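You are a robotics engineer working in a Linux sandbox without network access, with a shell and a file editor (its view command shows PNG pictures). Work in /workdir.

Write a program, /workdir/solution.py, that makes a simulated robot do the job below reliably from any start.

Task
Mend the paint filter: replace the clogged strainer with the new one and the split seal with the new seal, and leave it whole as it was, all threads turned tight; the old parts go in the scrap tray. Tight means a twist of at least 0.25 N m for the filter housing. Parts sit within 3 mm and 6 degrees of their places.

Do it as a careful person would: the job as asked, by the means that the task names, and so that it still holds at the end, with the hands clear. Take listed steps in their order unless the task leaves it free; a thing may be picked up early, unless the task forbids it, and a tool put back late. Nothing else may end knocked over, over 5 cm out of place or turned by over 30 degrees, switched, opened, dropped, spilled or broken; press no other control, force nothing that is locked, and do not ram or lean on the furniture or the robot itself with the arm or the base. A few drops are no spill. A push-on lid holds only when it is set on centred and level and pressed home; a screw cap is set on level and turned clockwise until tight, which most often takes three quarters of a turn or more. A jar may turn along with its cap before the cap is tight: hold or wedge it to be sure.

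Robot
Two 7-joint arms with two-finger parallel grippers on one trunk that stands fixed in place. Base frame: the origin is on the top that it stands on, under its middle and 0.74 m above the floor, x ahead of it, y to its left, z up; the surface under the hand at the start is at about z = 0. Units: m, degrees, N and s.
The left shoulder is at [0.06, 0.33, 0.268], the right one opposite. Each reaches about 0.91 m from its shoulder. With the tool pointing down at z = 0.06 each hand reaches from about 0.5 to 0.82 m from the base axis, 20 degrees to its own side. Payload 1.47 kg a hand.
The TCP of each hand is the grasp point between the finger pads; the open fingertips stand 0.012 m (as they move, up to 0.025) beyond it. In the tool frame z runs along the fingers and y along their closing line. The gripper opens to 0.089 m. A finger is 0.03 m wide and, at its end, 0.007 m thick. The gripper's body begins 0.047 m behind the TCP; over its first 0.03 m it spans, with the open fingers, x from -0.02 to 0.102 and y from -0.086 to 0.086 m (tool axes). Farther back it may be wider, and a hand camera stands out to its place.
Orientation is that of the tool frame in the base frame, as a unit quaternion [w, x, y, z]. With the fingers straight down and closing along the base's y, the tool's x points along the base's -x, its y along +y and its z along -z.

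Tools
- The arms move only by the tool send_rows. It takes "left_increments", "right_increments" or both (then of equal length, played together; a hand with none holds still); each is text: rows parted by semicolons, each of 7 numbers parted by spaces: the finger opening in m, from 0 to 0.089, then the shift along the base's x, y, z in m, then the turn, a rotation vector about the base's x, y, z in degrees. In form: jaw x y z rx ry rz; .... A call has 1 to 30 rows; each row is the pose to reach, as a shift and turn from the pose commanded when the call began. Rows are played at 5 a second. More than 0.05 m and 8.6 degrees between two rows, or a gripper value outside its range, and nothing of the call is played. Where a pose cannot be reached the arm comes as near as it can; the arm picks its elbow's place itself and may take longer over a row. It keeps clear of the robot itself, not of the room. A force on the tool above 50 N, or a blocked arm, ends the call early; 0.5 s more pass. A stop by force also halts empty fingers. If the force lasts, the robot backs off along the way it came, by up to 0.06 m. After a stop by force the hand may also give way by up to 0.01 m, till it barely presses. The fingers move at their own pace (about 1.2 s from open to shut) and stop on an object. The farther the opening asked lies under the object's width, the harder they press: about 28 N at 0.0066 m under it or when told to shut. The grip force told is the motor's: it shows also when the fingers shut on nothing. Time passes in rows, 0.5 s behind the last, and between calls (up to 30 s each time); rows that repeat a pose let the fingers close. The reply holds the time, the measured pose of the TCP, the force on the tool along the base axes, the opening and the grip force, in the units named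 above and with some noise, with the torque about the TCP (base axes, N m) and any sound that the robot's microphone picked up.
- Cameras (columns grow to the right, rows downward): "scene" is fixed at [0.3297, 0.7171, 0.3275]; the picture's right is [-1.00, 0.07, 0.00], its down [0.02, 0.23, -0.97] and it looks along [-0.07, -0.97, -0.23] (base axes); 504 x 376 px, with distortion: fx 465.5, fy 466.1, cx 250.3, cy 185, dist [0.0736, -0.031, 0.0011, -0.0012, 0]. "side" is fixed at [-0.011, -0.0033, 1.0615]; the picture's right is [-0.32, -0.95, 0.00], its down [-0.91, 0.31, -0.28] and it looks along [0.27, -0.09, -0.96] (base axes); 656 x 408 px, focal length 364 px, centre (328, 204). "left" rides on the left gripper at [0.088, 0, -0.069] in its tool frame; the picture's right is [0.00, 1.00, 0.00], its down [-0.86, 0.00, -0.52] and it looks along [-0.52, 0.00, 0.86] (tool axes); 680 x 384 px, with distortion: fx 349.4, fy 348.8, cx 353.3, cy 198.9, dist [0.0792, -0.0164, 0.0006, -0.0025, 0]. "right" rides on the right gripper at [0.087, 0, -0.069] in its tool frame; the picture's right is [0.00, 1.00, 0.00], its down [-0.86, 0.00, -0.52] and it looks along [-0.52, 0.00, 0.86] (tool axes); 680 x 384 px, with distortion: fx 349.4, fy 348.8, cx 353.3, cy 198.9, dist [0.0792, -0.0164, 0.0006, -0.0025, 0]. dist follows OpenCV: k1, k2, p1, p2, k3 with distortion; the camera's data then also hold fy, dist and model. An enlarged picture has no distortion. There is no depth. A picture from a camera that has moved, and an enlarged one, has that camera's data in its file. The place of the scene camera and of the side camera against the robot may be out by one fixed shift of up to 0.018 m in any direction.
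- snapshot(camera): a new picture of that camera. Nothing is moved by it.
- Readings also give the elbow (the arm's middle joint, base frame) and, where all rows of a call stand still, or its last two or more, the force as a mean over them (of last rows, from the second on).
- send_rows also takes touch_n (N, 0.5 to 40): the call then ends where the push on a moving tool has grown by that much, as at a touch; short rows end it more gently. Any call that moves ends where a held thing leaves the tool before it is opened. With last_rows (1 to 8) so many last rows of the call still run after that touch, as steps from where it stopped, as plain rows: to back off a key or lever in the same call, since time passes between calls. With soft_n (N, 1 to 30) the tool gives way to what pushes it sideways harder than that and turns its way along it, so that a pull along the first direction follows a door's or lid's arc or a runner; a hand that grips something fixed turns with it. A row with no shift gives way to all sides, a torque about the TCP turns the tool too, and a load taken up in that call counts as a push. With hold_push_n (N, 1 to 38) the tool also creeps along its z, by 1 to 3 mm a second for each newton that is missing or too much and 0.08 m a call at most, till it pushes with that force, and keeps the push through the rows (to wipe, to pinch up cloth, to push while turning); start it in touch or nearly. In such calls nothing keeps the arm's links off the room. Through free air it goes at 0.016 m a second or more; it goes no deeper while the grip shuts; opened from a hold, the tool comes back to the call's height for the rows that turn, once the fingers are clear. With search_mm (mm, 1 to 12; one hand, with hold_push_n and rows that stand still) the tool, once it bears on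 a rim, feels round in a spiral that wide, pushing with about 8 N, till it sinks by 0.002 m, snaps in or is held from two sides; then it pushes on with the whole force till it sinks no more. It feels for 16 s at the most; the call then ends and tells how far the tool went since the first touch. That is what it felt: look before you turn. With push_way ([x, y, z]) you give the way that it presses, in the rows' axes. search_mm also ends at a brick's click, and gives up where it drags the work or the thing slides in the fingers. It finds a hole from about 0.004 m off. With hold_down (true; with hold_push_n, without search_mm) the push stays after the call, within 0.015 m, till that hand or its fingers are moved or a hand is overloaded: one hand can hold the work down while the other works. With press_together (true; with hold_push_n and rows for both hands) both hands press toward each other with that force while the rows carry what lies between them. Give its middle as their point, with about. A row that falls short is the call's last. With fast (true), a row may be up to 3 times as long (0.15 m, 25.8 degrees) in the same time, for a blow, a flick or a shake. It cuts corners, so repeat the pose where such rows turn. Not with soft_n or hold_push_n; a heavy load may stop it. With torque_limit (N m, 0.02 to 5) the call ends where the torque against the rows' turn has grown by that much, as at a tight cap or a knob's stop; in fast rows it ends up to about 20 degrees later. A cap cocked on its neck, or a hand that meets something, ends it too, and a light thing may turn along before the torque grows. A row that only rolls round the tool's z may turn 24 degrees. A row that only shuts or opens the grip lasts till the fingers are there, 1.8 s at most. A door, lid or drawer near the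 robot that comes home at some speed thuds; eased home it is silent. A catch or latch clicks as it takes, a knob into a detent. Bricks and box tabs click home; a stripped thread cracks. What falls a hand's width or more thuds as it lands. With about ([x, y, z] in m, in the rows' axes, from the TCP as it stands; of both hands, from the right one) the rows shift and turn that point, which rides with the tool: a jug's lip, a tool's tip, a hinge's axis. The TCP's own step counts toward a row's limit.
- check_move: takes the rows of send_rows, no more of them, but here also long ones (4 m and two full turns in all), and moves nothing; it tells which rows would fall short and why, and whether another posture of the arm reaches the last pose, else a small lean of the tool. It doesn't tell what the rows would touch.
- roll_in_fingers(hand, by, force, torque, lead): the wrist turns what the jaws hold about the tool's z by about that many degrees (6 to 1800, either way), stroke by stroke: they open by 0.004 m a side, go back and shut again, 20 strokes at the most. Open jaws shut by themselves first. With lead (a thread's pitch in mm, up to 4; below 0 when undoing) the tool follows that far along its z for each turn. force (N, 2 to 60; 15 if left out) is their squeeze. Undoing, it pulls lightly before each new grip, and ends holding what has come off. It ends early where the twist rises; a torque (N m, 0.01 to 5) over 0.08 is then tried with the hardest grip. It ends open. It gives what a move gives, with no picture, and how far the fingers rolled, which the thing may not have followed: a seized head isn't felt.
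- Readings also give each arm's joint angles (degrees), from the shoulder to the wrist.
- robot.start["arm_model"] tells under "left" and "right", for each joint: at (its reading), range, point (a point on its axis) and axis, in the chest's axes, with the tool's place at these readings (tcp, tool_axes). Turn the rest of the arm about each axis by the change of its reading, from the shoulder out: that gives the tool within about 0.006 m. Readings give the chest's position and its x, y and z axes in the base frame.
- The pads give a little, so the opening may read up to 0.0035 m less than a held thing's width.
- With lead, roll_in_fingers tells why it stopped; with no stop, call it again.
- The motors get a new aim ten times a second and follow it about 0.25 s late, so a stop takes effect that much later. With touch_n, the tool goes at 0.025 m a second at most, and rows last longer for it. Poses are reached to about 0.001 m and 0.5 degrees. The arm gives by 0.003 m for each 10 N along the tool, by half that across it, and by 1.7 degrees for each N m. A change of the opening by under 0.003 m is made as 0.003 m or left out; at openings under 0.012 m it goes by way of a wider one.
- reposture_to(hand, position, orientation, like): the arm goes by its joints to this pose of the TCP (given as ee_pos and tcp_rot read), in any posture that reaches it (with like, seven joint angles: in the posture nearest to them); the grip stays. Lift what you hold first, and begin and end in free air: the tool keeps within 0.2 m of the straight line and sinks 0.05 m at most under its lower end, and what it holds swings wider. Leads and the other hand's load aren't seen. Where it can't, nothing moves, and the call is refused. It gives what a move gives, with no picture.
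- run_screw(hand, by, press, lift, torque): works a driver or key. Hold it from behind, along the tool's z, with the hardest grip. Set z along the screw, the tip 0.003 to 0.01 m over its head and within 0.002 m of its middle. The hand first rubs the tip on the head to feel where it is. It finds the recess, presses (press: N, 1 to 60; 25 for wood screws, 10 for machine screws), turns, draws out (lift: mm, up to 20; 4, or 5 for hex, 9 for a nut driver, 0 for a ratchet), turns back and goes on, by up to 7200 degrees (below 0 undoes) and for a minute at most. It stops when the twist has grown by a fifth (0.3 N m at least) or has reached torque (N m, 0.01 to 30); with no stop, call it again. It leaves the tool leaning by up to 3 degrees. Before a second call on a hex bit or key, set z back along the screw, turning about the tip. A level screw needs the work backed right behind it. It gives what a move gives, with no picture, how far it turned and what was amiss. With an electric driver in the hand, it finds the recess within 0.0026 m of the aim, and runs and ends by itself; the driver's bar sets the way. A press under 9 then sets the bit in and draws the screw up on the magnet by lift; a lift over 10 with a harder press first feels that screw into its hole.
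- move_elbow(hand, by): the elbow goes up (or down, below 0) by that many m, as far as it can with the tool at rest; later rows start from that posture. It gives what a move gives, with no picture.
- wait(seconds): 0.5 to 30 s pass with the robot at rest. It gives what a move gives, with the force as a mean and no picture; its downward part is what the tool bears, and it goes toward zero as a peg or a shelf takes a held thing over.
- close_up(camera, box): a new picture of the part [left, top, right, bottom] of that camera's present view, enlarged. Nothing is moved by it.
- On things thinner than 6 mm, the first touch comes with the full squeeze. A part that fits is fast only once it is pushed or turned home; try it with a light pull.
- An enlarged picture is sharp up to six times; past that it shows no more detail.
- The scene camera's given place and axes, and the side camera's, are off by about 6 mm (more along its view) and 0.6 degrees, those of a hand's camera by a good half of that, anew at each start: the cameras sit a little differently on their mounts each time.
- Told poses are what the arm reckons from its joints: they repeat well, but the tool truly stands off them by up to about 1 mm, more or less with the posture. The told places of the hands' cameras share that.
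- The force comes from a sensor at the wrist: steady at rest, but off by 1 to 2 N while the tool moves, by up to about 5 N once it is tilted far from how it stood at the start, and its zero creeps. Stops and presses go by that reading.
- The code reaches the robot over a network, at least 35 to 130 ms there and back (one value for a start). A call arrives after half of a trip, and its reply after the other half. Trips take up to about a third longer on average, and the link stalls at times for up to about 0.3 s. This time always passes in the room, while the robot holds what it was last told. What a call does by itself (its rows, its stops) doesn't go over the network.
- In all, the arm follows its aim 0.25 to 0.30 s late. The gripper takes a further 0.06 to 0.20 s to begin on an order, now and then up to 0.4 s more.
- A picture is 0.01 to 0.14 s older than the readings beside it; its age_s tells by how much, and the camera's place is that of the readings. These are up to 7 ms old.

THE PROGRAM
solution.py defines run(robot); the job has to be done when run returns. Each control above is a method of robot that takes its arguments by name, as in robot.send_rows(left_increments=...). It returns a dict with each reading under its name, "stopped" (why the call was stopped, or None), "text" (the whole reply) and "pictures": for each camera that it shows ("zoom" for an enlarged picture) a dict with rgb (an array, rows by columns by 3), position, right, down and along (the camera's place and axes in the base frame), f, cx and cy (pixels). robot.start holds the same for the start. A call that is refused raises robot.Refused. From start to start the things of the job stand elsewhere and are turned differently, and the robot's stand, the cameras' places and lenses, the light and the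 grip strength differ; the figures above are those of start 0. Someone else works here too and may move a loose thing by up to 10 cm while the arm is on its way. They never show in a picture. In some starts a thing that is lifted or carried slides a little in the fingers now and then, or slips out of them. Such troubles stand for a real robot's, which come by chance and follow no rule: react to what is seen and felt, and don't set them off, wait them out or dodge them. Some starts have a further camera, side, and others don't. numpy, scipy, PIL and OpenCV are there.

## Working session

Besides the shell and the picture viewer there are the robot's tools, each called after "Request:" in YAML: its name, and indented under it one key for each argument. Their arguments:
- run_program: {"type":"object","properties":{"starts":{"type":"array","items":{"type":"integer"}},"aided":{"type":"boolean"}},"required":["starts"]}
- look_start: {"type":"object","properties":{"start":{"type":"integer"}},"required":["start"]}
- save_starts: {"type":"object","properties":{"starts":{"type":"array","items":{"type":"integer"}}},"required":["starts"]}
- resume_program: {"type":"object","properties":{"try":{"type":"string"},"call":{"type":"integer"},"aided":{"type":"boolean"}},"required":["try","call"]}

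Start 0 reads:
clock: 0.0
left_ee_pos: [0.3875, -0.0555, 0.329]
left_tcp_rot: [0.0, 0.001, 1.0, 0.0]
left_contact_force: [0.0, 0.0, 0.0]
left_torque: [0.0, 0.0, 0.0]
left_finger_gap: 0.0887
left_grip_force: 0.0
left_joint angles: [46.5, 5.3, 3.3, 94.1, -0.3, 80.7, -130.2]
left_elbow: [0.112, 0.2698, 0.5549]
right_ee_pos: [0.4353, -0.4998, 0.3507]
right_tcp_rot: [0.0, -0.001, 1.0, -0.001]
right_contact_force: [0.1, -0.1, 0.3]
right_torque: [0.02, 0.01, 0.0]
right_finger_gap: 0.0887
right_grip_force: 0.0
right_joint angles: [-71.3, -17.5, 39.6, 110.1, 11.1, 83.6, 145.6]
right_elbow: [0.076, -0.2719, 0.5599]
chest position: [-0.0002, 0.0001, 0.2679]
chest axes: [[1.0, 0.0, 0.0], [0.0, 1.0, 0.0], [0.0, 0.0, 1.0]]
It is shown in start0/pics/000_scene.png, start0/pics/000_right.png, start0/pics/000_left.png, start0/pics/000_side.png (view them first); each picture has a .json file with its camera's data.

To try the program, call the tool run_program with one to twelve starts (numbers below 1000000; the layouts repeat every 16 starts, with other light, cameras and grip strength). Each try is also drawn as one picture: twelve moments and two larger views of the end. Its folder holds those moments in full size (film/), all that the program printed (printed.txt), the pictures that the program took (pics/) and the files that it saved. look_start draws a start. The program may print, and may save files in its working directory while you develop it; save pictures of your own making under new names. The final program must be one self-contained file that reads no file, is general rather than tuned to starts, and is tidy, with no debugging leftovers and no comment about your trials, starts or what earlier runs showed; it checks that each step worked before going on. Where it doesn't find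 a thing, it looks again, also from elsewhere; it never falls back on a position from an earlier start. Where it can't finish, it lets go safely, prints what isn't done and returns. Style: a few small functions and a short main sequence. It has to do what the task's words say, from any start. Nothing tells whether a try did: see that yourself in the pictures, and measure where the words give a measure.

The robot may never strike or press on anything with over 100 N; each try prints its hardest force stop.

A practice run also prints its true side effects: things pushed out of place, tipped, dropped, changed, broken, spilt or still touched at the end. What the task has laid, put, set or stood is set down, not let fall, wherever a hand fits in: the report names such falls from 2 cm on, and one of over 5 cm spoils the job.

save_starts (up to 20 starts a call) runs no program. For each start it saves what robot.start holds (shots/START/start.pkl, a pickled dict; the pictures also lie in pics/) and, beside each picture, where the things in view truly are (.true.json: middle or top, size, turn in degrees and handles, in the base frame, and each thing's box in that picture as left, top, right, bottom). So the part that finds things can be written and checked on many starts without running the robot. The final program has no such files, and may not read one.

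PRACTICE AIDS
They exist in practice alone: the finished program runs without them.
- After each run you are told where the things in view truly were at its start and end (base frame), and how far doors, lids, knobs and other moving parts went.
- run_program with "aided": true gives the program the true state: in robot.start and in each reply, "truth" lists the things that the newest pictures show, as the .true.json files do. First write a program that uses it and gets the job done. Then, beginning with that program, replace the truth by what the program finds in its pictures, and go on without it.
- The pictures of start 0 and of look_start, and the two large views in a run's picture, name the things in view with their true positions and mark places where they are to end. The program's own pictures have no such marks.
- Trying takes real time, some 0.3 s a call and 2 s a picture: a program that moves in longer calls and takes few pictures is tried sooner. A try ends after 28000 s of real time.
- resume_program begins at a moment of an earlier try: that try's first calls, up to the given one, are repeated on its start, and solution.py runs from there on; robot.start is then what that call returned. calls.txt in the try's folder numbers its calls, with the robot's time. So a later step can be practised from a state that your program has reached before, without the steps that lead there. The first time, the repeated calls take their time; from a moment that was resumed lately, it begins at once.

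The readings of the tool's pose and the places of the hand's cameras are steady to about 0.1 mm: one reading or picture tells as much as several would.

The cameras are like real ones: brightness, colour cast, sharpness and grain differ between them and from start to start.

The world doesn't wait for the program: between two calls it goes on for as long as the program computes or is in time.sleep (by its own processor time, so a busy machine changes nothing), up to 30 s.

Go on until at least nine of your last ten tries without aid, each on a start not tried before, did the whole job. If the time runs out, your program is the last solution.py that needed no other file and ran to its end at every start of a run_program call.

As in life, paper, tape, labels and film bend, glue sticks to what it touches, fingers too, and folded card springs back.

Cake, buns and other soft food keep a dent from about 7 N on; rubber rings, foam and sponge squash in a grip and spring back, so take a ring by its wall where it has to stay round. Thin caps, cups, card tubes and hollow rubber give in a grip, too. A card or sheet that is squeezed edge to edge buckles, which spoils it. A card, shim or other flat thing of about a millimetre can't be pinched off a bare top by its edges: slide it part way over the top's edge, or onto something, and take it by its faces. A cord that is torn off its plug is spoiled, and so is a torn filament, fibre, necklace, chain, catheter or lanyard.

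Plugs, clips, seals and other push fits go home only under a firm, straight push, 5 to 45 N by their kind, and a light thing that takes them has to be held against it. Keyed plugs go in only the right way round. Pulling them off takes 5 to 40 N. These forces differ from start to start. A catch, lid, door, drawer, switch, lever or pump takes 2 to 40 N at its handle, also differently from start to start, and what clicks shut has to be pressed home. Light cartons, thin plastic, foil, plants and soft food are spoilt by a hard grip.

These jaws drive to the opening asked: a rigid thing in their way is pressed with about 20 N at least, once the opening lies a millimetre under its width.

```bash
cd /workdir; ls -laR . | head -50; cat start0/pics/*.json; nproc; free -g; python3 -c "import numpy, scipy, cv2, PIL; print(numpy.__version__, scipy.__version__, cv2.__version__, PIL.__version__)"; python3 --version
```

```text
.:
total 16
drwxr-xr-x  4 agent agent 4096 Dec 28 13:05 .
drwxr-xr-x 22 root  root  4096 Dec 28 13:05 ..
drwxr-xr-x  2 agent agent 4096 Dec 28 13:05 pics
drwxr-xr-x  3 agent agent 4096 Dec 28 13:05 start0

./pics:
total 8
drwxr-xr-x 2 agent agent 4096 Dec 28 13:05 .
drwxr-xr-x 4 agent agent 4096 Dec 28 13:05 ..

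./start0:
total 12
drwxr-xr-x 3 agent agent 4096 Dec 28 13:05 .
drwxr-xr-x 4 agent agent 4096 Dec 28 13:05 ..
drwxr-xr-x 2 agent agent 4096 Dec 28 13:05 pics

./start0/pics:
total 1340
drwxr-xr-x 2 agent agent   4096 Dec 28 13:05 .
drwxr-xr-x 3 agent agent   4096 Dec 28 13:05 ..
-rw-r--r-- 1 agent agent    272 Jan  1  1970 000_left.json
-rw-r--r-- 1 agent agent 307228 Jan  1  1970 000_left.png
-rw-r--r-- 1 agent agent    275 Jan  1  1970 000_right.json
-rw-r--r-- 1 agent agent 362119 Jan  1  1970 000_right.png
-rw-r--r-- 1 agent agent    274 Jan  1  1970 000_scene.json
-rw-r--r-- 1 agent agent 282793 Jan  1  1970 000_scene.png
-rw-r--r-- 1 agent agent    197 Jan  1  1970 000_side.json
-rw-r--r-- 1 agent agent 384916 Jan  1  1970 000_side.png
{"position": [0.299, -0.0549, 0.3974], "right": [0.0022, 1.0, 0.0013], "down": [0.8557, -0.0025, 0.5175], "along": [0.5175, -0.0, -0.8557], "f": 349.4, "cx": 353.3, "cy": 198.9, "fy": 348.8, "dist": [0.0792, -0.0164, 0.0006, -0.0025, 0], "model": "radial", "age_s": 0.022}{"position": [0.3488, -0.4993, 0.4187], "right": [-0.001, 1.0, -0.0004], "down": [0.8556, 0.0011, 0.5177], "along": [0.5177, 0.0002, -0.8556], "f": 349.4, "cx": 353.3, "cy": 198.9, "fy": 348.8, "dist": [0.0792, -0.0164, 0.0006, -0.0025, 0], "model": "radial", "age_s": 0.038}{"position": [0.3297, 0.7171, 0.3275], "right": [-0.9973, 0.0736, 0.0], "down": [0.017, 0.2302, -0.973], "along": [-0.0716, -0.9704, -0.2308], "f": 465.5, "cx": 250.3, "cy": 185.0, "fy": 466.1, "dist": [0.0736, -0.031, 0.0011, -0.0012, 0], "model": "radial", "age_s": 0.038}{"position": [-0.011, -0.0033, 1.0615], "right": [-0.3183, -0.948, 0.0], "down": [-0.9101, 0.3056, -0.2799], "along": [0.2653, -0.0891, -0.96], "f": 364.3, "cx": 328.0, "cy": 204.0, "age_s": 0.056}2
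               total        used        free      shared  buff/cache   available
Mem:               3           0           3           0           0           3
Swap:              0           0           0
2.3.5 1.16.1 4.12.0 12.3.0
Python 3.13.15
```

View /workdir/start0/pics/000_scene.png

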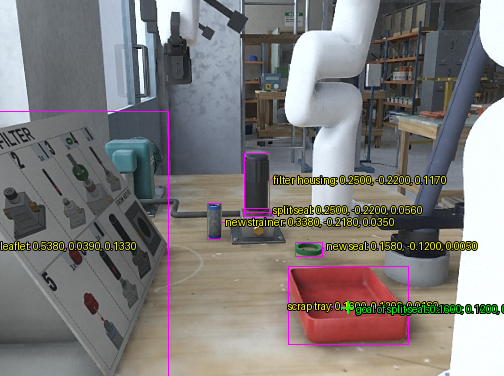

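View /workdir/start0/pics/000_right.png

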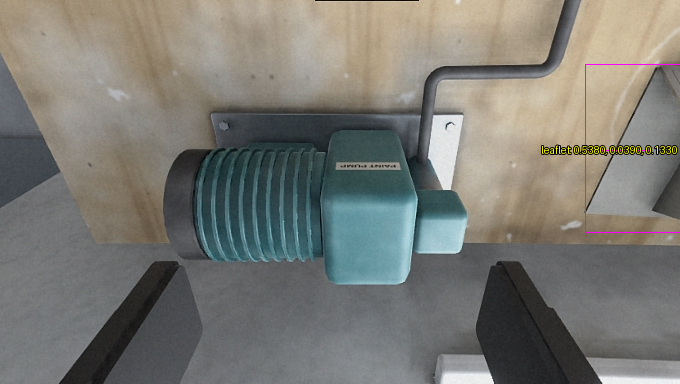

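View /workdir/start0/pics/000_left.png

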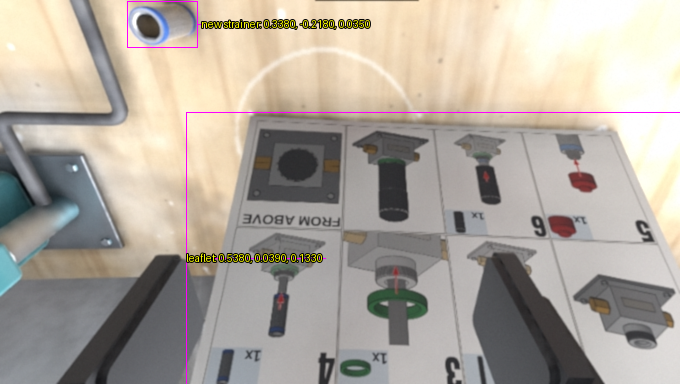

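View /workdir/start0/pics/000_side.png

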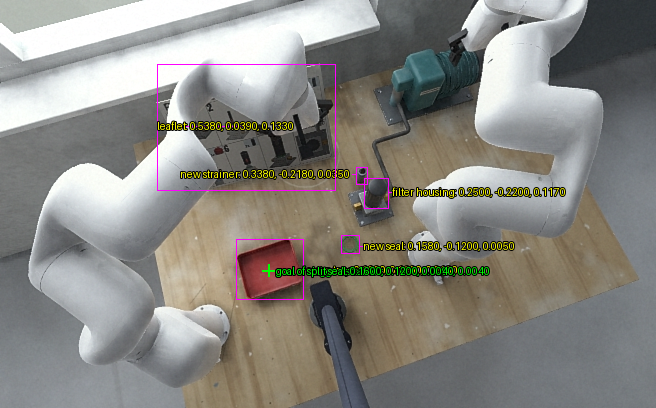

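Request:
save_starts:
  starts: [0,1,2,3,4,5,6,7,8,9,10,11,12,13,14,15]

```text
shots/0: start.pkl, pics/000_scene.true.json, pics/000_right.true.json, pics/000_left.true.json, pics/000_side.true.json
shots/1: start.pkl, pics/000_scene.true.json, pics/000_right.true.json, pics/000_left.true.json, pics/000_side.true.json
shots/2: start.pkl, pics/000_scene.true.json, pics/000_right.true.json, pics/000_left.true.json, pics/000_side.true.json
shots/3: start.pkl, pics/000_scene.true.json, pics/000_right.true.json, pics/000_left.true.json, pics/000_side.true.json
shots/4: start.pkl, pics/000_scene.true.json, pics/000_right.true.json, pics/000_left.true.json, pics/000_side.true.json
shots/5: start.pkl, pics/000_scene.true.json, pics/000_right.true.json, pics/000_left.true.json, pics/000_side.true.json
shots/6: start.pkl, pics/000_scene.true.json, pics/000_right.true.json, pics/000_left.true.json, pics/000_side.true.json
shots/7: start.pkl, pics/000_scene.true.json, pics/000_right.true.json, pics/000_left.true.json, pics/000_side.true.json
shots/8: start.pkl, pics/000_scene.true.json, pics/000_right.true.json, pics/000_left.true.json, pics/000_side.true.json
shots/9: start.pkl, pics/000_scene.true.json, pics/000_right.true.json, pics/000_left.true.json, pics/000_side.true.json
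shots/10: start.pkl, pics/000_scene.true.json, pics/000_right.true.json, pics/000_left.true.json, pics/000_side.true.json
shots/11: start.pkl, pics/000_scene.true.json, pics/000_right.true.json, pics/000_left.true.json, pics/000_side.true.json
shots/12: start.pkl, pics/000_scene.true.json, pics/000_right.true.json, pics/000_left.true.json, pics/000_side.true.json
shots/13: start.pkl, pics/000_scene.true.json, pics/000_right.true.json, pics/000_left.true.json, pics/000_side.true.json
shots/14: start.pkl, pics/000_scene.true.json, pics/000_right.true.json, pics/000_left.true.json, pics/000_side.true.json
shots/15: start.pkl, pics/000_scene.true.json, pics/000_right.true.json, pics/000_left.true.json, pics/000_side.true.json
```

```bash
cd /workdir; ls -R shots/0; for f in shots/0/pics/*.true.json; do echo $f; cat $f; echo; done; python3 -c "
import pickle
s=pickle.load(open('shots/0/start.pkl','rb'))
for k,v in s.items():
    if k!='pictures': print(k, v)
for k,v in s['pictures'].items():
    print(k, {a:(b if a!='rgb' else b.shape) for a,b in v.items()})
"
```

```text
shots/0:
pics
start.pkl

shots/0/pics:
000_left.json
000_left.png
000_left.true.json
000_right.json
000_right.png
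000_right.true.json
000_scene.json
000_scene.png
000_scene.true.json
000_side.json
000_side.png
000_side.true.json
shots/0/pics/000_left.true.json
{"time_s": 0.0, "things": [{"name": "new seal", "centre": [0.158, -0.12, 0.005], "size": [0.052, 0.052, 0.009], "yaw": -99.0, "tilt": 0, "foot_top_z": [0.0, 0.009]}, {"name": "new strainer", "centre": [0.338, -0.218, 0.035], "size": [0.026, 0.026, 0.07], "yaw": -60.0, "tilt": 0, "foot_top_z": [0.0, 0.07], "box": [127, 1, 197, 47]}, {"name": "filter housing", "centre": [0.25, -0.22, 0.117], "size": [0.05, 0.05, 0.114], "yaw": -90.0, "tilt": 0, "foot_top_z": [0.06, 0.174]}, {"name": "split seal", "centre": [0.25, -0.22, 0.056], "size": [0.052, 0.052, 0.009], "yaw": -90.0, "tilt": 0, "foot_top_z": [0.051, 0.06]}, {"name": "scrap tray", "top": [0.16, 0.12, 0.004], "size": [0.15, 0.12], "yaw": -90.0}, {"name": "leaflet", "centre": [0.538, 0.039, 0.133], "size": [0.42, 0.193, 0.265], "yaw": -93.0, "tilt": 0, "foot_top_z": [0.0, 0.265], "box": [186, 112, 720, 407]}, {"name": "scrap tray", "centre": [0.16, 0.12, 0.018], "size": [0.16, 0.13, 0.035], "yaw": -90.0, "tilt": 0, "foot_top_z": [0.0, 0.035]}]}
shots/0/pics/000_right.true.json
{"time_s": 0.0, "things": [{"name": "new seal", "centre": [0.158, -0.12, 0.005], "size": [0.052, 0.052, 0.009], "yaw": -99.0, "tilt": 0, "foot_top_z": [0.0, 0.009]}, {"name": "new strainer", "centre": [0.338, -0.218, 0.035], "size": [0.026, 0.026, 0.07], "yaw": -60.0, "tilt": 0, "foot_top_z": [0.0, 0.07]}, {"name": "filter housing", "centre": [0.25, -0.22, 0.117], "size": [0.05, 0.05, 0.114], "yaw": -90.0, "tilt": 0, "foot_top_z": [0.06, 0.174]}, {"name": "split seal", "centre": [0.25, -0.22, 0.056], "size": [0.052, 0.052, 0.009], "yaw": -90.0, "tilt": 0, "foot_top_z": [0.051, 0.06]}, {"name": "scrap tray",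 "top": [0.16, 0.12, 0.004], "size": [0.15, 0.12], "yaw": -90.0}, {"name": "leaflet", "centre": [0.538, 0.039, 0.133], "size": [0.42, 0.193, 0.265], "yaw": -93.0, "tilt": 0, "foot_top_z": [0.0, 0.265], "box": [585, 64, 718, 232]}, {"name": "scrap tray", "centre": [0.16, 0.12, 0.018], "size": [0.16, 0.13, 0.035], "yaw": -90.0, "tilt": 0, "foot_top_z": [0.0, 0.035]}]}
shots/0/pics/000_scene.true.json
{"time_s": 0.0, "things": [{"name": "new seal", "centre": [0.158, -0.12, 0.005], "size": [0.052, 0.052, 0.009], "yaw": -99.0, "tilt": 0, "foot_top_z": [0.0, 0.009], "box": [295, 242, 322, 256]}, {"name": "new strainer", "centre": [0.338, -0.218, 0.035], "size": [0.026, 0.026, 0.07], "yaw": -60.0, "tilt": 0, "foot_top_z": [0.0, 0.07], "box": [207, 203, 221, 239]}, {"name": "filter housing", "centre": [0.25, -0.22, 0.117], "size": [0.05, 0.05, 0.114], "yaw": -90.0, "tilt": 0, "foot_top_z": [0.06, 0.174], "box": [244, 153, 269, 212]}, {"name": "split seal", "centre": [0.25, -0.22, 0.056], "size": [0.052, 0.052, 0.009], "yaw": -90.0, "tilt": 0, "foot_top_z": [0.051, 0.06], "box": [244, 208, 269, 216]}, {"name": "scrap tray", "top": [0.16, 0.12, 0.004], "size": [0.15, 0.12], "yaw": -90.0}, {"name": "leaflet", "centre": [0.538, 0.039, 0.133], "size": [0.42, 0.193, 0.265], "yaw": -93.0, "tilt": 0, "foot_top_z": [0.0, 0.265], "box": [-13, 111, 168, 382]}, {"name": "scrap tray", "centre": [0.16, 0.12, 0.018], "size": [0.16, 0.13, 0.035], "yaw": -90.0, "tilt": 0, "foot_top_z": [0.0, 0.035], "box": [288, 266, 408, 344]}]}
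shots/0/pics/000_side.true.json
{"time_s": 0.0, "things": [{"name": "new seal", "centre": [0.158, -0.12, 0.005], "size": [0.052, 0.052, 0.009], "yaw": -99.0, "tilt": 0, "foot_top_z": [0.0, 0.009], "box": [341, 235, 359, 253]}, {"name": "new strainer", "centre": [0.338, -0.218, 0.035], "size": [0.026, 0.026, 0.07], "yaw": -60.0, "tilt": 0, "foot_top_z": [0.0, 0.07], "box": [356, 167, 367, 184]}, {"name": "filter housing", "centre": [0.25, -0.22, 0.117], "size": [0.05, 0.05, 0.114], "yaw": -90.0, "tilt": 0, "foot_top_z": [0.06, 0.174], "box": [364, 178, 388, 208]}, {"name": "split seal", "centre": [0.25, -0.22, 0.056], "size": [0.052, 0.052, 0.009], "yaw": -90.0, "tilt": 0, "foot_top_z": [0.051, 0.06]}, {"name": "scrap tray", "top": [0.16, 0.12, 0.004], "size": [0.15, 0.12], "yaw": -90.0}, {"name": "leaflet", "centre": [0.538, 0.039, 0.133], "size": [0.42, 0.193, 0.265], "yaw": -93.0, "tilt": 0, "foot_top_z": [0.0, 0.265], "box": [157, 64, 335, 190]}, {"name": "scrap tray", "centre": [0.16, 0.12, 0.018], "size": [0.16, 0.13, 0.035], "yaw": -90.0, "tilt": 0, "foot_top_z": [0.0, 0.035], "box": [236, 239, 303, 299]}]}
stopped None
text clock: 0.0
left_ee_pos: [0.3875, -0.0555, 0.329]
left_tcp_rot: [0.0, 0.001, 1.0, 0.0]
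left_contact_force: [0.0, 0.0, 0.0]
left_torque: [0.0, 0.0, 0.0]
left_finger_gap: 0.0887
left_grip_force: 0.0
left_joint angles: [46.5, 5.3, 3.3, 94.1, -0.3, 80.7, -130.2]
left_elbow: [0.112, 0.2698, 0.5549]
right_ee_pos: [0.4353, -0.4998, 0.3507]
right_tcp_rot: [0.0, -0.001, 1.0, -0.001]
right_contact_force: [0.1, -0.1, 0.3]
right_torque: [0.02, 0.01, 0.0]
right_finger_gap: 0.0887
right_grip_force: 0.0
right_joint angles: [-71.3, -17.5, 39.6, 110.1, 11.1, 83.6, 145.6]
right_elbow: [0.076, -0.2719, 0.5599]
chest position: [-0.0002, 0.0001, 0.2679]
chest axes: [[1.0, 0.0, 0.0], [0.0, 1.0, 0.0], [0.0, 0.0, 1.0]]
clock 0.0
left_ee_pos [0.3875, -0.0555, 0.329]
left_tcp_rot [0.0, 0.001, 1.0, 0.0]
left_contact_force [0.0, 0.0, 0.0]
left_torque [0.0, 0.0, 0.0]
left_finger_gap 0.0887
left_grip_force 0.0
left_joint angles [46.5, 5.3, 3.3, 94.1, -0.3, 80.7, -130.2]
left_elbow [0.112, 0.2698, 0.5549]
right_ee_pos [0.4353, -0.4998, 0.3507]
right_tcp_rot [0.0, -0.001, 1.0, -0.001]
right_contact_force [0.1, -0.1, 0.3]
right_torque [0.02, 0.01, 0.0]
right_finger_gap 0.0887
right_grip_force 0.0
right_joint angles [-71.3, -17.5, 39.6, 110.1, 11.1, 83.6, 145.6]
right_elbow [0.076, -0.2719, 0.5599]
chest position [-0.0002, 0.0001, 0.2679]
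chest axes [[1.0, 0.0, 0.0], [0.0, 1.0, 0.0], [0.0, 0.0, 1.0]]
arm_model {'left': {'at': [46.52, 5.3, 3.34, 94.05, -0.33, 80.66, -130.16], 'range': [[-175.0, 175.0], [-116.0, 118.0], [-175.0, 175.0], [-3.0, 181.0], [-175.0, 175.0], [-95.0, 178.0], [-175.0, 175.0]], 'point': [[0.06, 0.33, 0.0], [0.06, 0.33, 0.0], [0.0786, 0.3104, 0.2918], [0.1123, 0.2704, 0.2869], [0.3384, 0.0026, 0.3078], [0.3384, 0.0026, 0.3078], [0.3874, -0.0556, 0.2108]], 'axis': [[0.0, 0.0, -1.0], [0.7257, 0.688, 0.0], [-0.0635, 0.067, -0.9957], [0.7643, 0.6448, -0.0054], [-0.6356, 0.7548, 0.1623], [0.7649, 0.6441, 0.0003], [-0.0003, -0.0002, 1.0]], 'slides': [False, False, False, False, False, False, False], 'tcp': [0.3874, -0.0555, 0.0611], 'tool_axes': [[-1.0, 0.001, -0.0003], [0.001, 1.0, 0.0002], [0.0003, 0.0002, -1.0]]}, 'right': {'at': [-71.34, -17.51, 39.61, 110.14, 11.08, 83.58, 145.56], 'range': [[-175.0, 175.0], [-116.0, 118.0], [-175.0, 175.0], [-3.0, 181.0], [-175.0, 175.0], [-95.0, 178.0], [-175.0, 175.0]], 'point': [[0.06, -0.33, 0.0], [0.06, -0.33, 0.0], [0.0318, -0.2465, 0.2795], [0.0758, -0.2723, 0.2916], [0.3724, -0.4566, 0.3293], [0.3724, -0.4566, 0.3293], [0.4352, -0.4995, 0.2324]], 'axis': [[0.0, 0.0, 1.0], [0.9474, 0.3199, 0.0], [-0.0963, 0.2851, 0.9537], [0.5354, 0.8225, -0.1918], [0.8209, -0.5602, -0.1106], [0.5636, 0.8261, -0.0008], [0.0005, -0.0013, -1.0]], 'slides': [False, False, False, False, False, False, False], 'tcp': [0.4353, -0.4997, 0.0826], 'tool_axes': [[-1.0, -0.0024, -0.0005], [-0.0024, 1.0, -0.0013], [0.0005, -0.0013, -1.0]]}}
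scene {'position': array([0.3297, 0.7171, 0.3275]), 'right': array([-0.9973,  0.0736,  0.    ]), 'down': array([ 0.017 ,  0.2302, -0.973 ]), 'along': array([-0.0716, -0.9704, -0.2308]), 'f': 465.5, 'cx': 250.3, 'cy': 185.0, 'fy': 466.1, 'dist': array([ 0.0736, -0.031 ,  0.0011, -0.0012,  0.    ]), 'model': 'radial', 'age_s': 0.038, 'rgb': (376, 504, 3)}
right {'position': array([ 0.3488, -0.4993,  0.4187]), 'right': array([-1.e-03,  1.e+00, -4.e-04]), 'down': array([0.8556, 0.0011, 0.5177]), 'along': array([ 5.177e-01,  2.000e-04, -8.556e-01]), 'f': 349.4, 'cx': 353.3, 'cy': 198.9, 'fy': 348.8, 'dist': array([ 0.0792, -0.0164,  0.0006, -0.0025,  0.    ]), 'model': 'radial', 'age_s': 0.038, 'rgb': (384, 680, 3)}
left {'position': array([ 0.299 , -0.0549,  0.3974]), 'right': array([0.0022, 1.    , 0.0013]), 'down': array([ 0.8557, -0.0025,  0.5175]), 'along': array([ 0.5175, -0.    , -0.8557]), 'f': 349.4, 'cx': 353.3, 'cy': 198.9, 'fy': 348.8, 'dist': array([ 0.0792, -0.0164,  0.0006, -0.0025,  0.    ]), 'model': 'radial', 'age_s': 0.022, 'rgb': (384, 680, 3)}
side {'position': array([-0.011 , -0.0033,  1.0615]), 'right': array([-0.3183, -0.948 ,  0.    ]), 'down': array([-0.9101,  0.3056, -0.2799]), 'along': array([ 0.2653, -0.0891, -0.96  ]), 'f': 364.3, 'cx': 328.0, 'cy': 204.0, 'age_s': 0.056, 'rgb': (408, 656, 3)}
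```

```bash
cd /workdir; mkdir -p tmp; cat > tmp/ov.py <<'E'
import pickle, json, numpy as np, cv2
for i in range(16):
    s=pickle.load(open(f'shots/{i}/start.pkl','rb'))
    t=json.load(open(f'shots/{i}/pics/000_scene.true.json'))
    print(i, list(s['pictures']), s['left_ee_pos'], s['right_ee_pos'], s['chest position'], s['left_tcp_rot'], s['right_tcp_rot'], s['pictures']['scene']['position'], s['pictures']['scene']['rgb'].shape, s['pictures']['left']['rgb'].shape, s['pictures']['left']['f'])
    for th in t['things']:
        if 'centre' in th: print('    ', th['name'], th['centre'], th['size'], th['yaw'])
for cam in ['scene','side','left','right']:
  for h in range(2):
    ims=[]
    for i in range(h*8,h*8+8):
        s=pickle.load(open(f'shots/{i}/start.pkl','rb'))
        im=cv2.resize(s['pictures'][cam]['rgb'],(500,330)) if cam in s['pictures'] else np.zeros((330,500,3),np.uint8)
        im=im.copy(); cv2.putText(im,str(i),(5,25),0,0.9,(255,255,0),2)
        ims.append(im)
    ims.append(ims[0]*0)
    g=np.vstack([np.hstack(ims[r*3:r*3+3]) for r in range(3)])
    cv2.imwrite(f'tmp/ov_{cam}{h}.png',g[...,::-1])
E
python3 tmp/ov.py
```

```text
0 ['scene', 'right', 'left', 'side'] [0.3875, -0.0555, 0.329] [0.4353, -0.4998, 0.3507] [-0.0002, 0.0001, 0.2679] [0.0, 0.001, 1.0, 0.0] [0.0, -0.001, 1.0, -0.001] [0.3297 0.7171 0.3275] (376, 504, 3) (384, 680, 3) 349.4
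     new seal [0.158, -0.12, 0.005] [0.052, 0.052, 0.009] -99.0
     new strainer [0.338, -0.218, 0.035] [0.026, 0.026, 0.07] -60.0
     filter housing [0.25, -0.22, 0.117] [0.05, 0.05, 0.114] -90.0
     split seal [0.25, -0.22, 0.056] [0.052, 0.052, 0.009] -90.0
     leaflet [0.538, 0.039, 0.133] [0.42, 0.193, 0.265] -93.0
     scrap tray [0.16, 0.12, 0.018] [0.16, 0.13, 0.035] -90.0
1 ['scene', 'right', 'left', 'side'] [0.3457, 0.1836, 0.4244] [0.3761, -0.1093, 0.3644] [-0.0001, -0.0, 0.2681] [0.001, 0.0, 1.0, 0.001] [0.0, 0.0, 1.0, 0.0] [ 0.523  -0.8161  0.4613] (376, 504, 3) (384, 680, 3) 349.4
     new seal [0.585, -0.059, 0.005] [0.052, 0.052, 0.009] 26.0
     new strainer [0.349, 0.003, 0.035] [0.026, 0.026, 0.07] -29.0
     filter housing [0.57, 0.05, 0.117] [0.05, 0.05, 0.114] 0.0
     split seal [0.57, 0.05, 0.056] [0.052, 0.052, 0.009] 0.0
     scrap tray [0.23, -0.04, 0.018] [0.16, 0.13, 0.035] 0.0
2 ['scene', 'right', 'left', 'side'] [0.3811, 0.4383, 0.3641] [0.3914, -0.02, 0.4226] [-0.0, 0.0, 0.268] [0.0, 0.0, 1.0, 0.0] [0.0, 0.0, 1.0, 0.0] [0.469  1.033  0.4582] (376, 504, 3) (384, 680, 3) 349.4
     new seal [0.456, 0.297, 0.005] [0.052, 0.052, 0.009] 96.0
     new strainer [0.476, 0.183, 0.035] [0.026, 0.026, 0.07] -28.0
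     filter housing [0.375, 0.092, 0.117] [0.05, 0.05, 0.114] -135.0
     split seal [0.375, 0.092, 0.056] [0.052, 0.052, 0.009] -135.0
     scrap tray [0.551, 0.396, 0.018] [0.16, 0.13, 0.035] -135.0
3 ['scene', 'right', 'left', 'side'] [0.3914, -0.01, 0.4101] [0.3304, -0.4197, 0.3687] [-0.0001, 0.0, 0.2679] [0.0, 0.0, 1.0, 0.0] [0.001, 0.002, 1.0, 0.0] [0.339  0.6658 0.3696] (376, 504, 3) (384, 680, 3) 349.4
     new seal [0.283, -0.075, 0.005] [0.052, 0.052, 0.009] -53.0
     new strainer [0.157, -0.093, 0.035] [0.026, 0.026, 0.07] -43.0
     filter housing [0.25, -0.22, 0.117] [0.05, 0.05, 0.114] -90.0
     split seal [0.25, -0.22, 0.056] [0.052, 0.052, 0.009] -90.0
     leaflet [0.496, -0.028, 0.133] [0.42, 0.193, 0.265] -89.0
4 ['scene', 'right', 'left', 'side'] [0.3235, 0.331, 0.3962] [0.3909, 0.0113, 0.3838] [-0.0, -0.0, 0.2679] [0.0, 0.0, 1.0, 0.001] [0.001, -0.001, 1.0, -0.001] [0.698  0.9858 0.3745] (376, 504, 3) (384, 680, 3) 349.4
     new seal [0.514, 0.173, 0.005] [0.052, 0.052, 0.009] 148.0
     new strainer [0.415, 0.195, 0.035] [0.026, 0.026, 0.07] 124.0
     filter housing [0.375, 0.092, 0.117] [0.05, 0.05, 0.114] -135.0
     split seal [0.375, 0.092, 0.056] [0.052, 0.052, 0.009] -135.0
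     scrap tray [0.38, 0.379, 0.018] [0.16, 0.13, 0.035] -35.0
     leaflet [0.715, 0.08, 0.133] [0.42, 0.193, 0.265] -120.0
5 ['scene', 'right', 'left', 'side'] [0.4048, 0.4589, 0.4254] [0.32, 0.0149, 0.4413] [-0.0001, -0.0001, 0.268] [0.0, -0.001, 1.0, 0.0] [0.0, 0.0, 1.0, 0.0] [0.3841 1.0773 0.3978] (376, 504, 3) (384, 680, 3) 349.4
     new seal [0.282, 0.211, 0.005] [0.052, 0.052, 0.009] -27.0
     new strainer [0.528, 0.148, 0.035] [0.026, 0.026, 0.07] -92.0
     filter housing [0.375, 0.092, 0.117] [0.05, 0.05, 0.114] -135.0
     split seal [0.375, 0.092, 0.056] [0.052, 0.052, 0.009] -135.0
     scrap tray [0.424, 0.398, 0.018] [0.16, 0.13, 0.035] -25.0
6 ['scene', 'right', 'left', 'side'] [0.3866, -0.0649, 0.3294] [0.3569, -0.4127, 0.4035] [-0.0, 0.0001, 0.2681] [0.001, 0.0, 1.0, 0.0] [0.0, -0.001, 1.0, 0.0] [ 0.16   -0.9276  0.3318] (376, 504, 3) (384, 680, 3) 349.4
     new seal [0.166, -0.197, 0.005] [0.052, 0.052, 0.009] -152.0
     new strainer [0.362, -0.073, 0.035] [0.026, 0.026, 0.07] -121.0
     filter housing [0.25, -0.22, 0.117] [0.05, 0.05, 0.114] -90.0
     split seal [0.25, -0.22, 0.056] [0.052, 0.052, 0.009] -90.0
     leaflet [0.533, -0.11, 0.133] [0.42, 0.193, 0.265] -81.0
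     scrap tray [0.16, 0.12, 0.018] [0.16, 0.13, 0.035] -90.0
7 ['scene', 'right', 'left', 'side'] [0.3466, 0.3071, 0.3602] [0.3891, -0.0446, 0.422] [0.0001, -0.0001, 0.2679] [0.0, -0.001, 1.0, 0.0] [0.0, -0.001, 1.0, 0.0] [1.0087 1.2661 0.3771] (376, 504, 3) (384, 680, 3) 349.4
     new seal [0.37, 0.21, 0.005] [0.052, 0.052, 0.009] -18.0
     new strainer [0.466, 0.002, 0.035] [0.026, 0.026, 0.07] 56.0
     filter housing [0.375, 0.092, 0.117] [0.05, 0.05, 0.114] -135.0
     split seal [0.375, 0.092, 0.056] [0.052, 0.052, 0.009] -135.0
     scrap tray [0.551, 0.396, 0.018] [0.16, 0.13, 0.035] -135.0
8 ['scene', 'right', 'left', 'side'] [0.3056, 0.245, 0.4415] [0.319, -0.0292, 0.375] [0.0001, -0.0001, 0.2679] [-0.001, 0.0, 1.0, 0.001] [0.0, 0.0, 1.0, 0.0] [0.4195 1.3472 0.5791] (376, 504, 3) (384, 680, 3) 349.4
     new seal [0.45, 0.015, 0.005] [0.052, 0.052, 0.009] -160.0
     new strainer [0.423, 0.266, 0.035] [0.026, 0.026, 0.07] 136.0
     filter housing [0.375, 0.092, 0.117] [0.05, 0.05, 0.114] -135.0
     split seal [0.375, 0.092, 0.056] [0.052, 0.052, 0.009] -135.0
9 ['scene', 'right', 'left', 'side'] [0.3495, 0.1765, 0.444] [0.3823, -0.0851, 0.4292] [0.0, 0.0, 0.2682] [0.0, 0.0, 1.0, 0.0] [0.0, 0.0, 1.0, 0.0] [-0.715  -0.2698  0.6021] (376, 504, 3) (384, 680, 3) 349.4
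     new seal [0.409, 0.119, 0.005] [0.052, 0.052, 0.009] -58.0
     new strainer [0.451, 0.044, 0.035] [0.026, 0.026, 0.07] -110.0
     filter housing [0.52, 0.05, 0.117] [0.05, 0.05, 0.114] 0.0
     split seal [0.52, 0.05, 0.056] [0.052, 0.052, 0.009] 0.0
     leaflet [0.402, 0.332, 0.133] [0.42, 0.193, 0.265] -3.0
10 ['scene', 'right', 'left', 'side'] [0.3205, -0.0028, 0.453] [0.4133, -0.4809, 0.3739] [0.0002, -0.0, 0.2682] [0.0, 0.0, 1.0, -0.001] [0.0, 0.0, 1.0, 0.001] [ 0.0102 -0.9833  0.3903] (376, 504, 3) (384, 680, 3) 349.4
     new seal [0.219, -0.035, 0.005] [0.052, 0.052, 0.009] 63.0
     new strainer [0.319, -0.189, 0.035] [0.026, 0.026, 0.07] 66.0
     filter housing [0.25, -0.22, 0.117] [0.05, 0.05, 0.114] -90.0
     split seal [0.25, -0.22, 0.056] [0.052, 0.052, 0.009] -90.0
     leaflet [0.509, -0.142, 0.133] [0.42, 0.193, 0.265] -85.0
11 ['scene', 'right', 'left', 'side'] [0.3906, 0.0272, 0.437] [0.3017, -0.2496, 0.4099] [-0.0001, -0.0002, 0.2681] [-0.001, 0.0, 1.0, 0.0] [0.0, 0.0, 1.0, 0.0] [-0.8548  0.0417  0.5319] (376, 504, 3) (384, 680, 3) 349.4
     new seal [0.382, 0.05, 0.005] [0.052, 0.052, 0.009] 55.0
     new strainer [0.376, -0.23, 0.035] [0.026, 0.026, 0.07] 21.0
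     filter housing [0.403, -0.12, 0.117] [0.05, 0.05, 0.114] -45.0
     split seal [0.403, -0.12, 0.056] [0.052, 0.052, 0.009] -45.0
     leaflet [0.465, 0.2, 0.133] [0.42, 0.193, 0.265] -50.0
12 ['scene', 'right', 'left', 'side'] [0.3193, 0.0261, 0.3831] [0.2782, -0.2757, 0.4504] [-0.0001, 0.0001, 0.268] [0.0, 0.0, 1.0, 0.0] [-0.001, 0.0, 1.0, 0.0] [0.0221 0.7071 0.5512] (376, 504, 3) (384, 680, 3) 349.4
     new seal [0.33, -0.036, 0.005] [0.052, 0.052, 0.009] -1.0
     new strainer [0.37, -0.148, 0.035] [0.026, 0.026, 0.07] -133.0
     filter housing [0.3, -0.17, 0.117] [0.05, 0.05, 0.114] -90.0
     split seal [0.3, -0.17, 0.056] [0.052, 0.052, 0.009] -90.0
     leaflet [0.517, 0.075, 0.133] [0.42, 0.193, 0.265] -86.0
     scrap tray [0.154, 0.035, 0.018] [0.16, 0.13, 0.035] -7.0
13 ['scene', 'right', 'left', 'side'] [0.3585, 0.1578, 0.4496] [0.3587, -0.1567, 0.3919] [-0.0, 0.0, 0.2678] [0.0, 0.0, 1.0, 0.0] [0.0, -0.001, 1.0, 0.001] [ 0.9955 -0.646   0.3683] (376, 504, 3) (384, 680, 3) 349.4
     new seal [0.374, 0.039, 0.005] [0.052, 0.052, 0.009] -134.0
     new strainer [0.607, -0.044, 0.035] [0.026, 0.026, 0.07] -73.0
     filter housing [0.57, 0.05, 0.117] [0.05, 0.05, 0.114] 0.0
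     split seal [0.57, 0.05, 0.056] [0.052, 0.052, 0.009] 0.0
     scrap tray [0.385, -0.113, 0.018] [0.16, 0.13, 0.035] -24.0
     leaflet [0.488, 0.335, 0.133] [0.42, 0.193, 0.265] -3.0
14 ['scene', 'right', 'left', 'side'] [0.3381, 0.1972, 0.3665] [0.3761, -0.108, 0.4209] [0.0, -0.0, 0.268] [0.0, 0.0, 1.0, 0.0] [0.0, -0.001, 1.0, 0.0] [-0.4406 -0.2206  0.5182] (376, 504, 3) (384, 680, 3) 349.4
     new seal [0.556, 0.144, 0.005] [0.052, 0.052, 0.009] -56.0
     new strainer [0.335, -0.177, 0.035] [0.026, 0.026, 0.07] -99.0
     filter housing [0.52, 0.05, 0.117] [0.05, 0.05, 0.114] 0.0
     split seal [0.52, 0.05, 0.056] [0.052, 0.052, 0.009] 0.0
     leaflet [0.421, 0.341, 0.133] [0.42, 0.193, 0.265] -1.0
15 ['scene', 'right', 'left', 'side'] [0.3607, 0.1527, 0.3896] [0.5494, -0.3297, 0.3571] [-0.0001, 0.0, 0.268] [0.0, 0.0, 1.0, 0.0] [0.0, 0.0, 1.0, 0.0] [-0.741  -0.4798  0.4665] (376, 504, 3) (384, 680, 3) 349.4
     new seal [0.339, 0.068, 0.005] [0.052, 0.052, 0.009] 24.0
     new strainer [0.434, 0.14, 0.035] [0.026, 0.026, 0.07] -127.0
     filter housing [0.47, 0.05, 0.117] [0.05, 0.05, 0.114] 0.0
     split seal [0.47, 0.05, 0.056] [0.052, 0.052, 0.009] 0.0
     leaflet [0.358, 0.327, 0.133] [0.42, 0.193, 0.265] 5.0
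```

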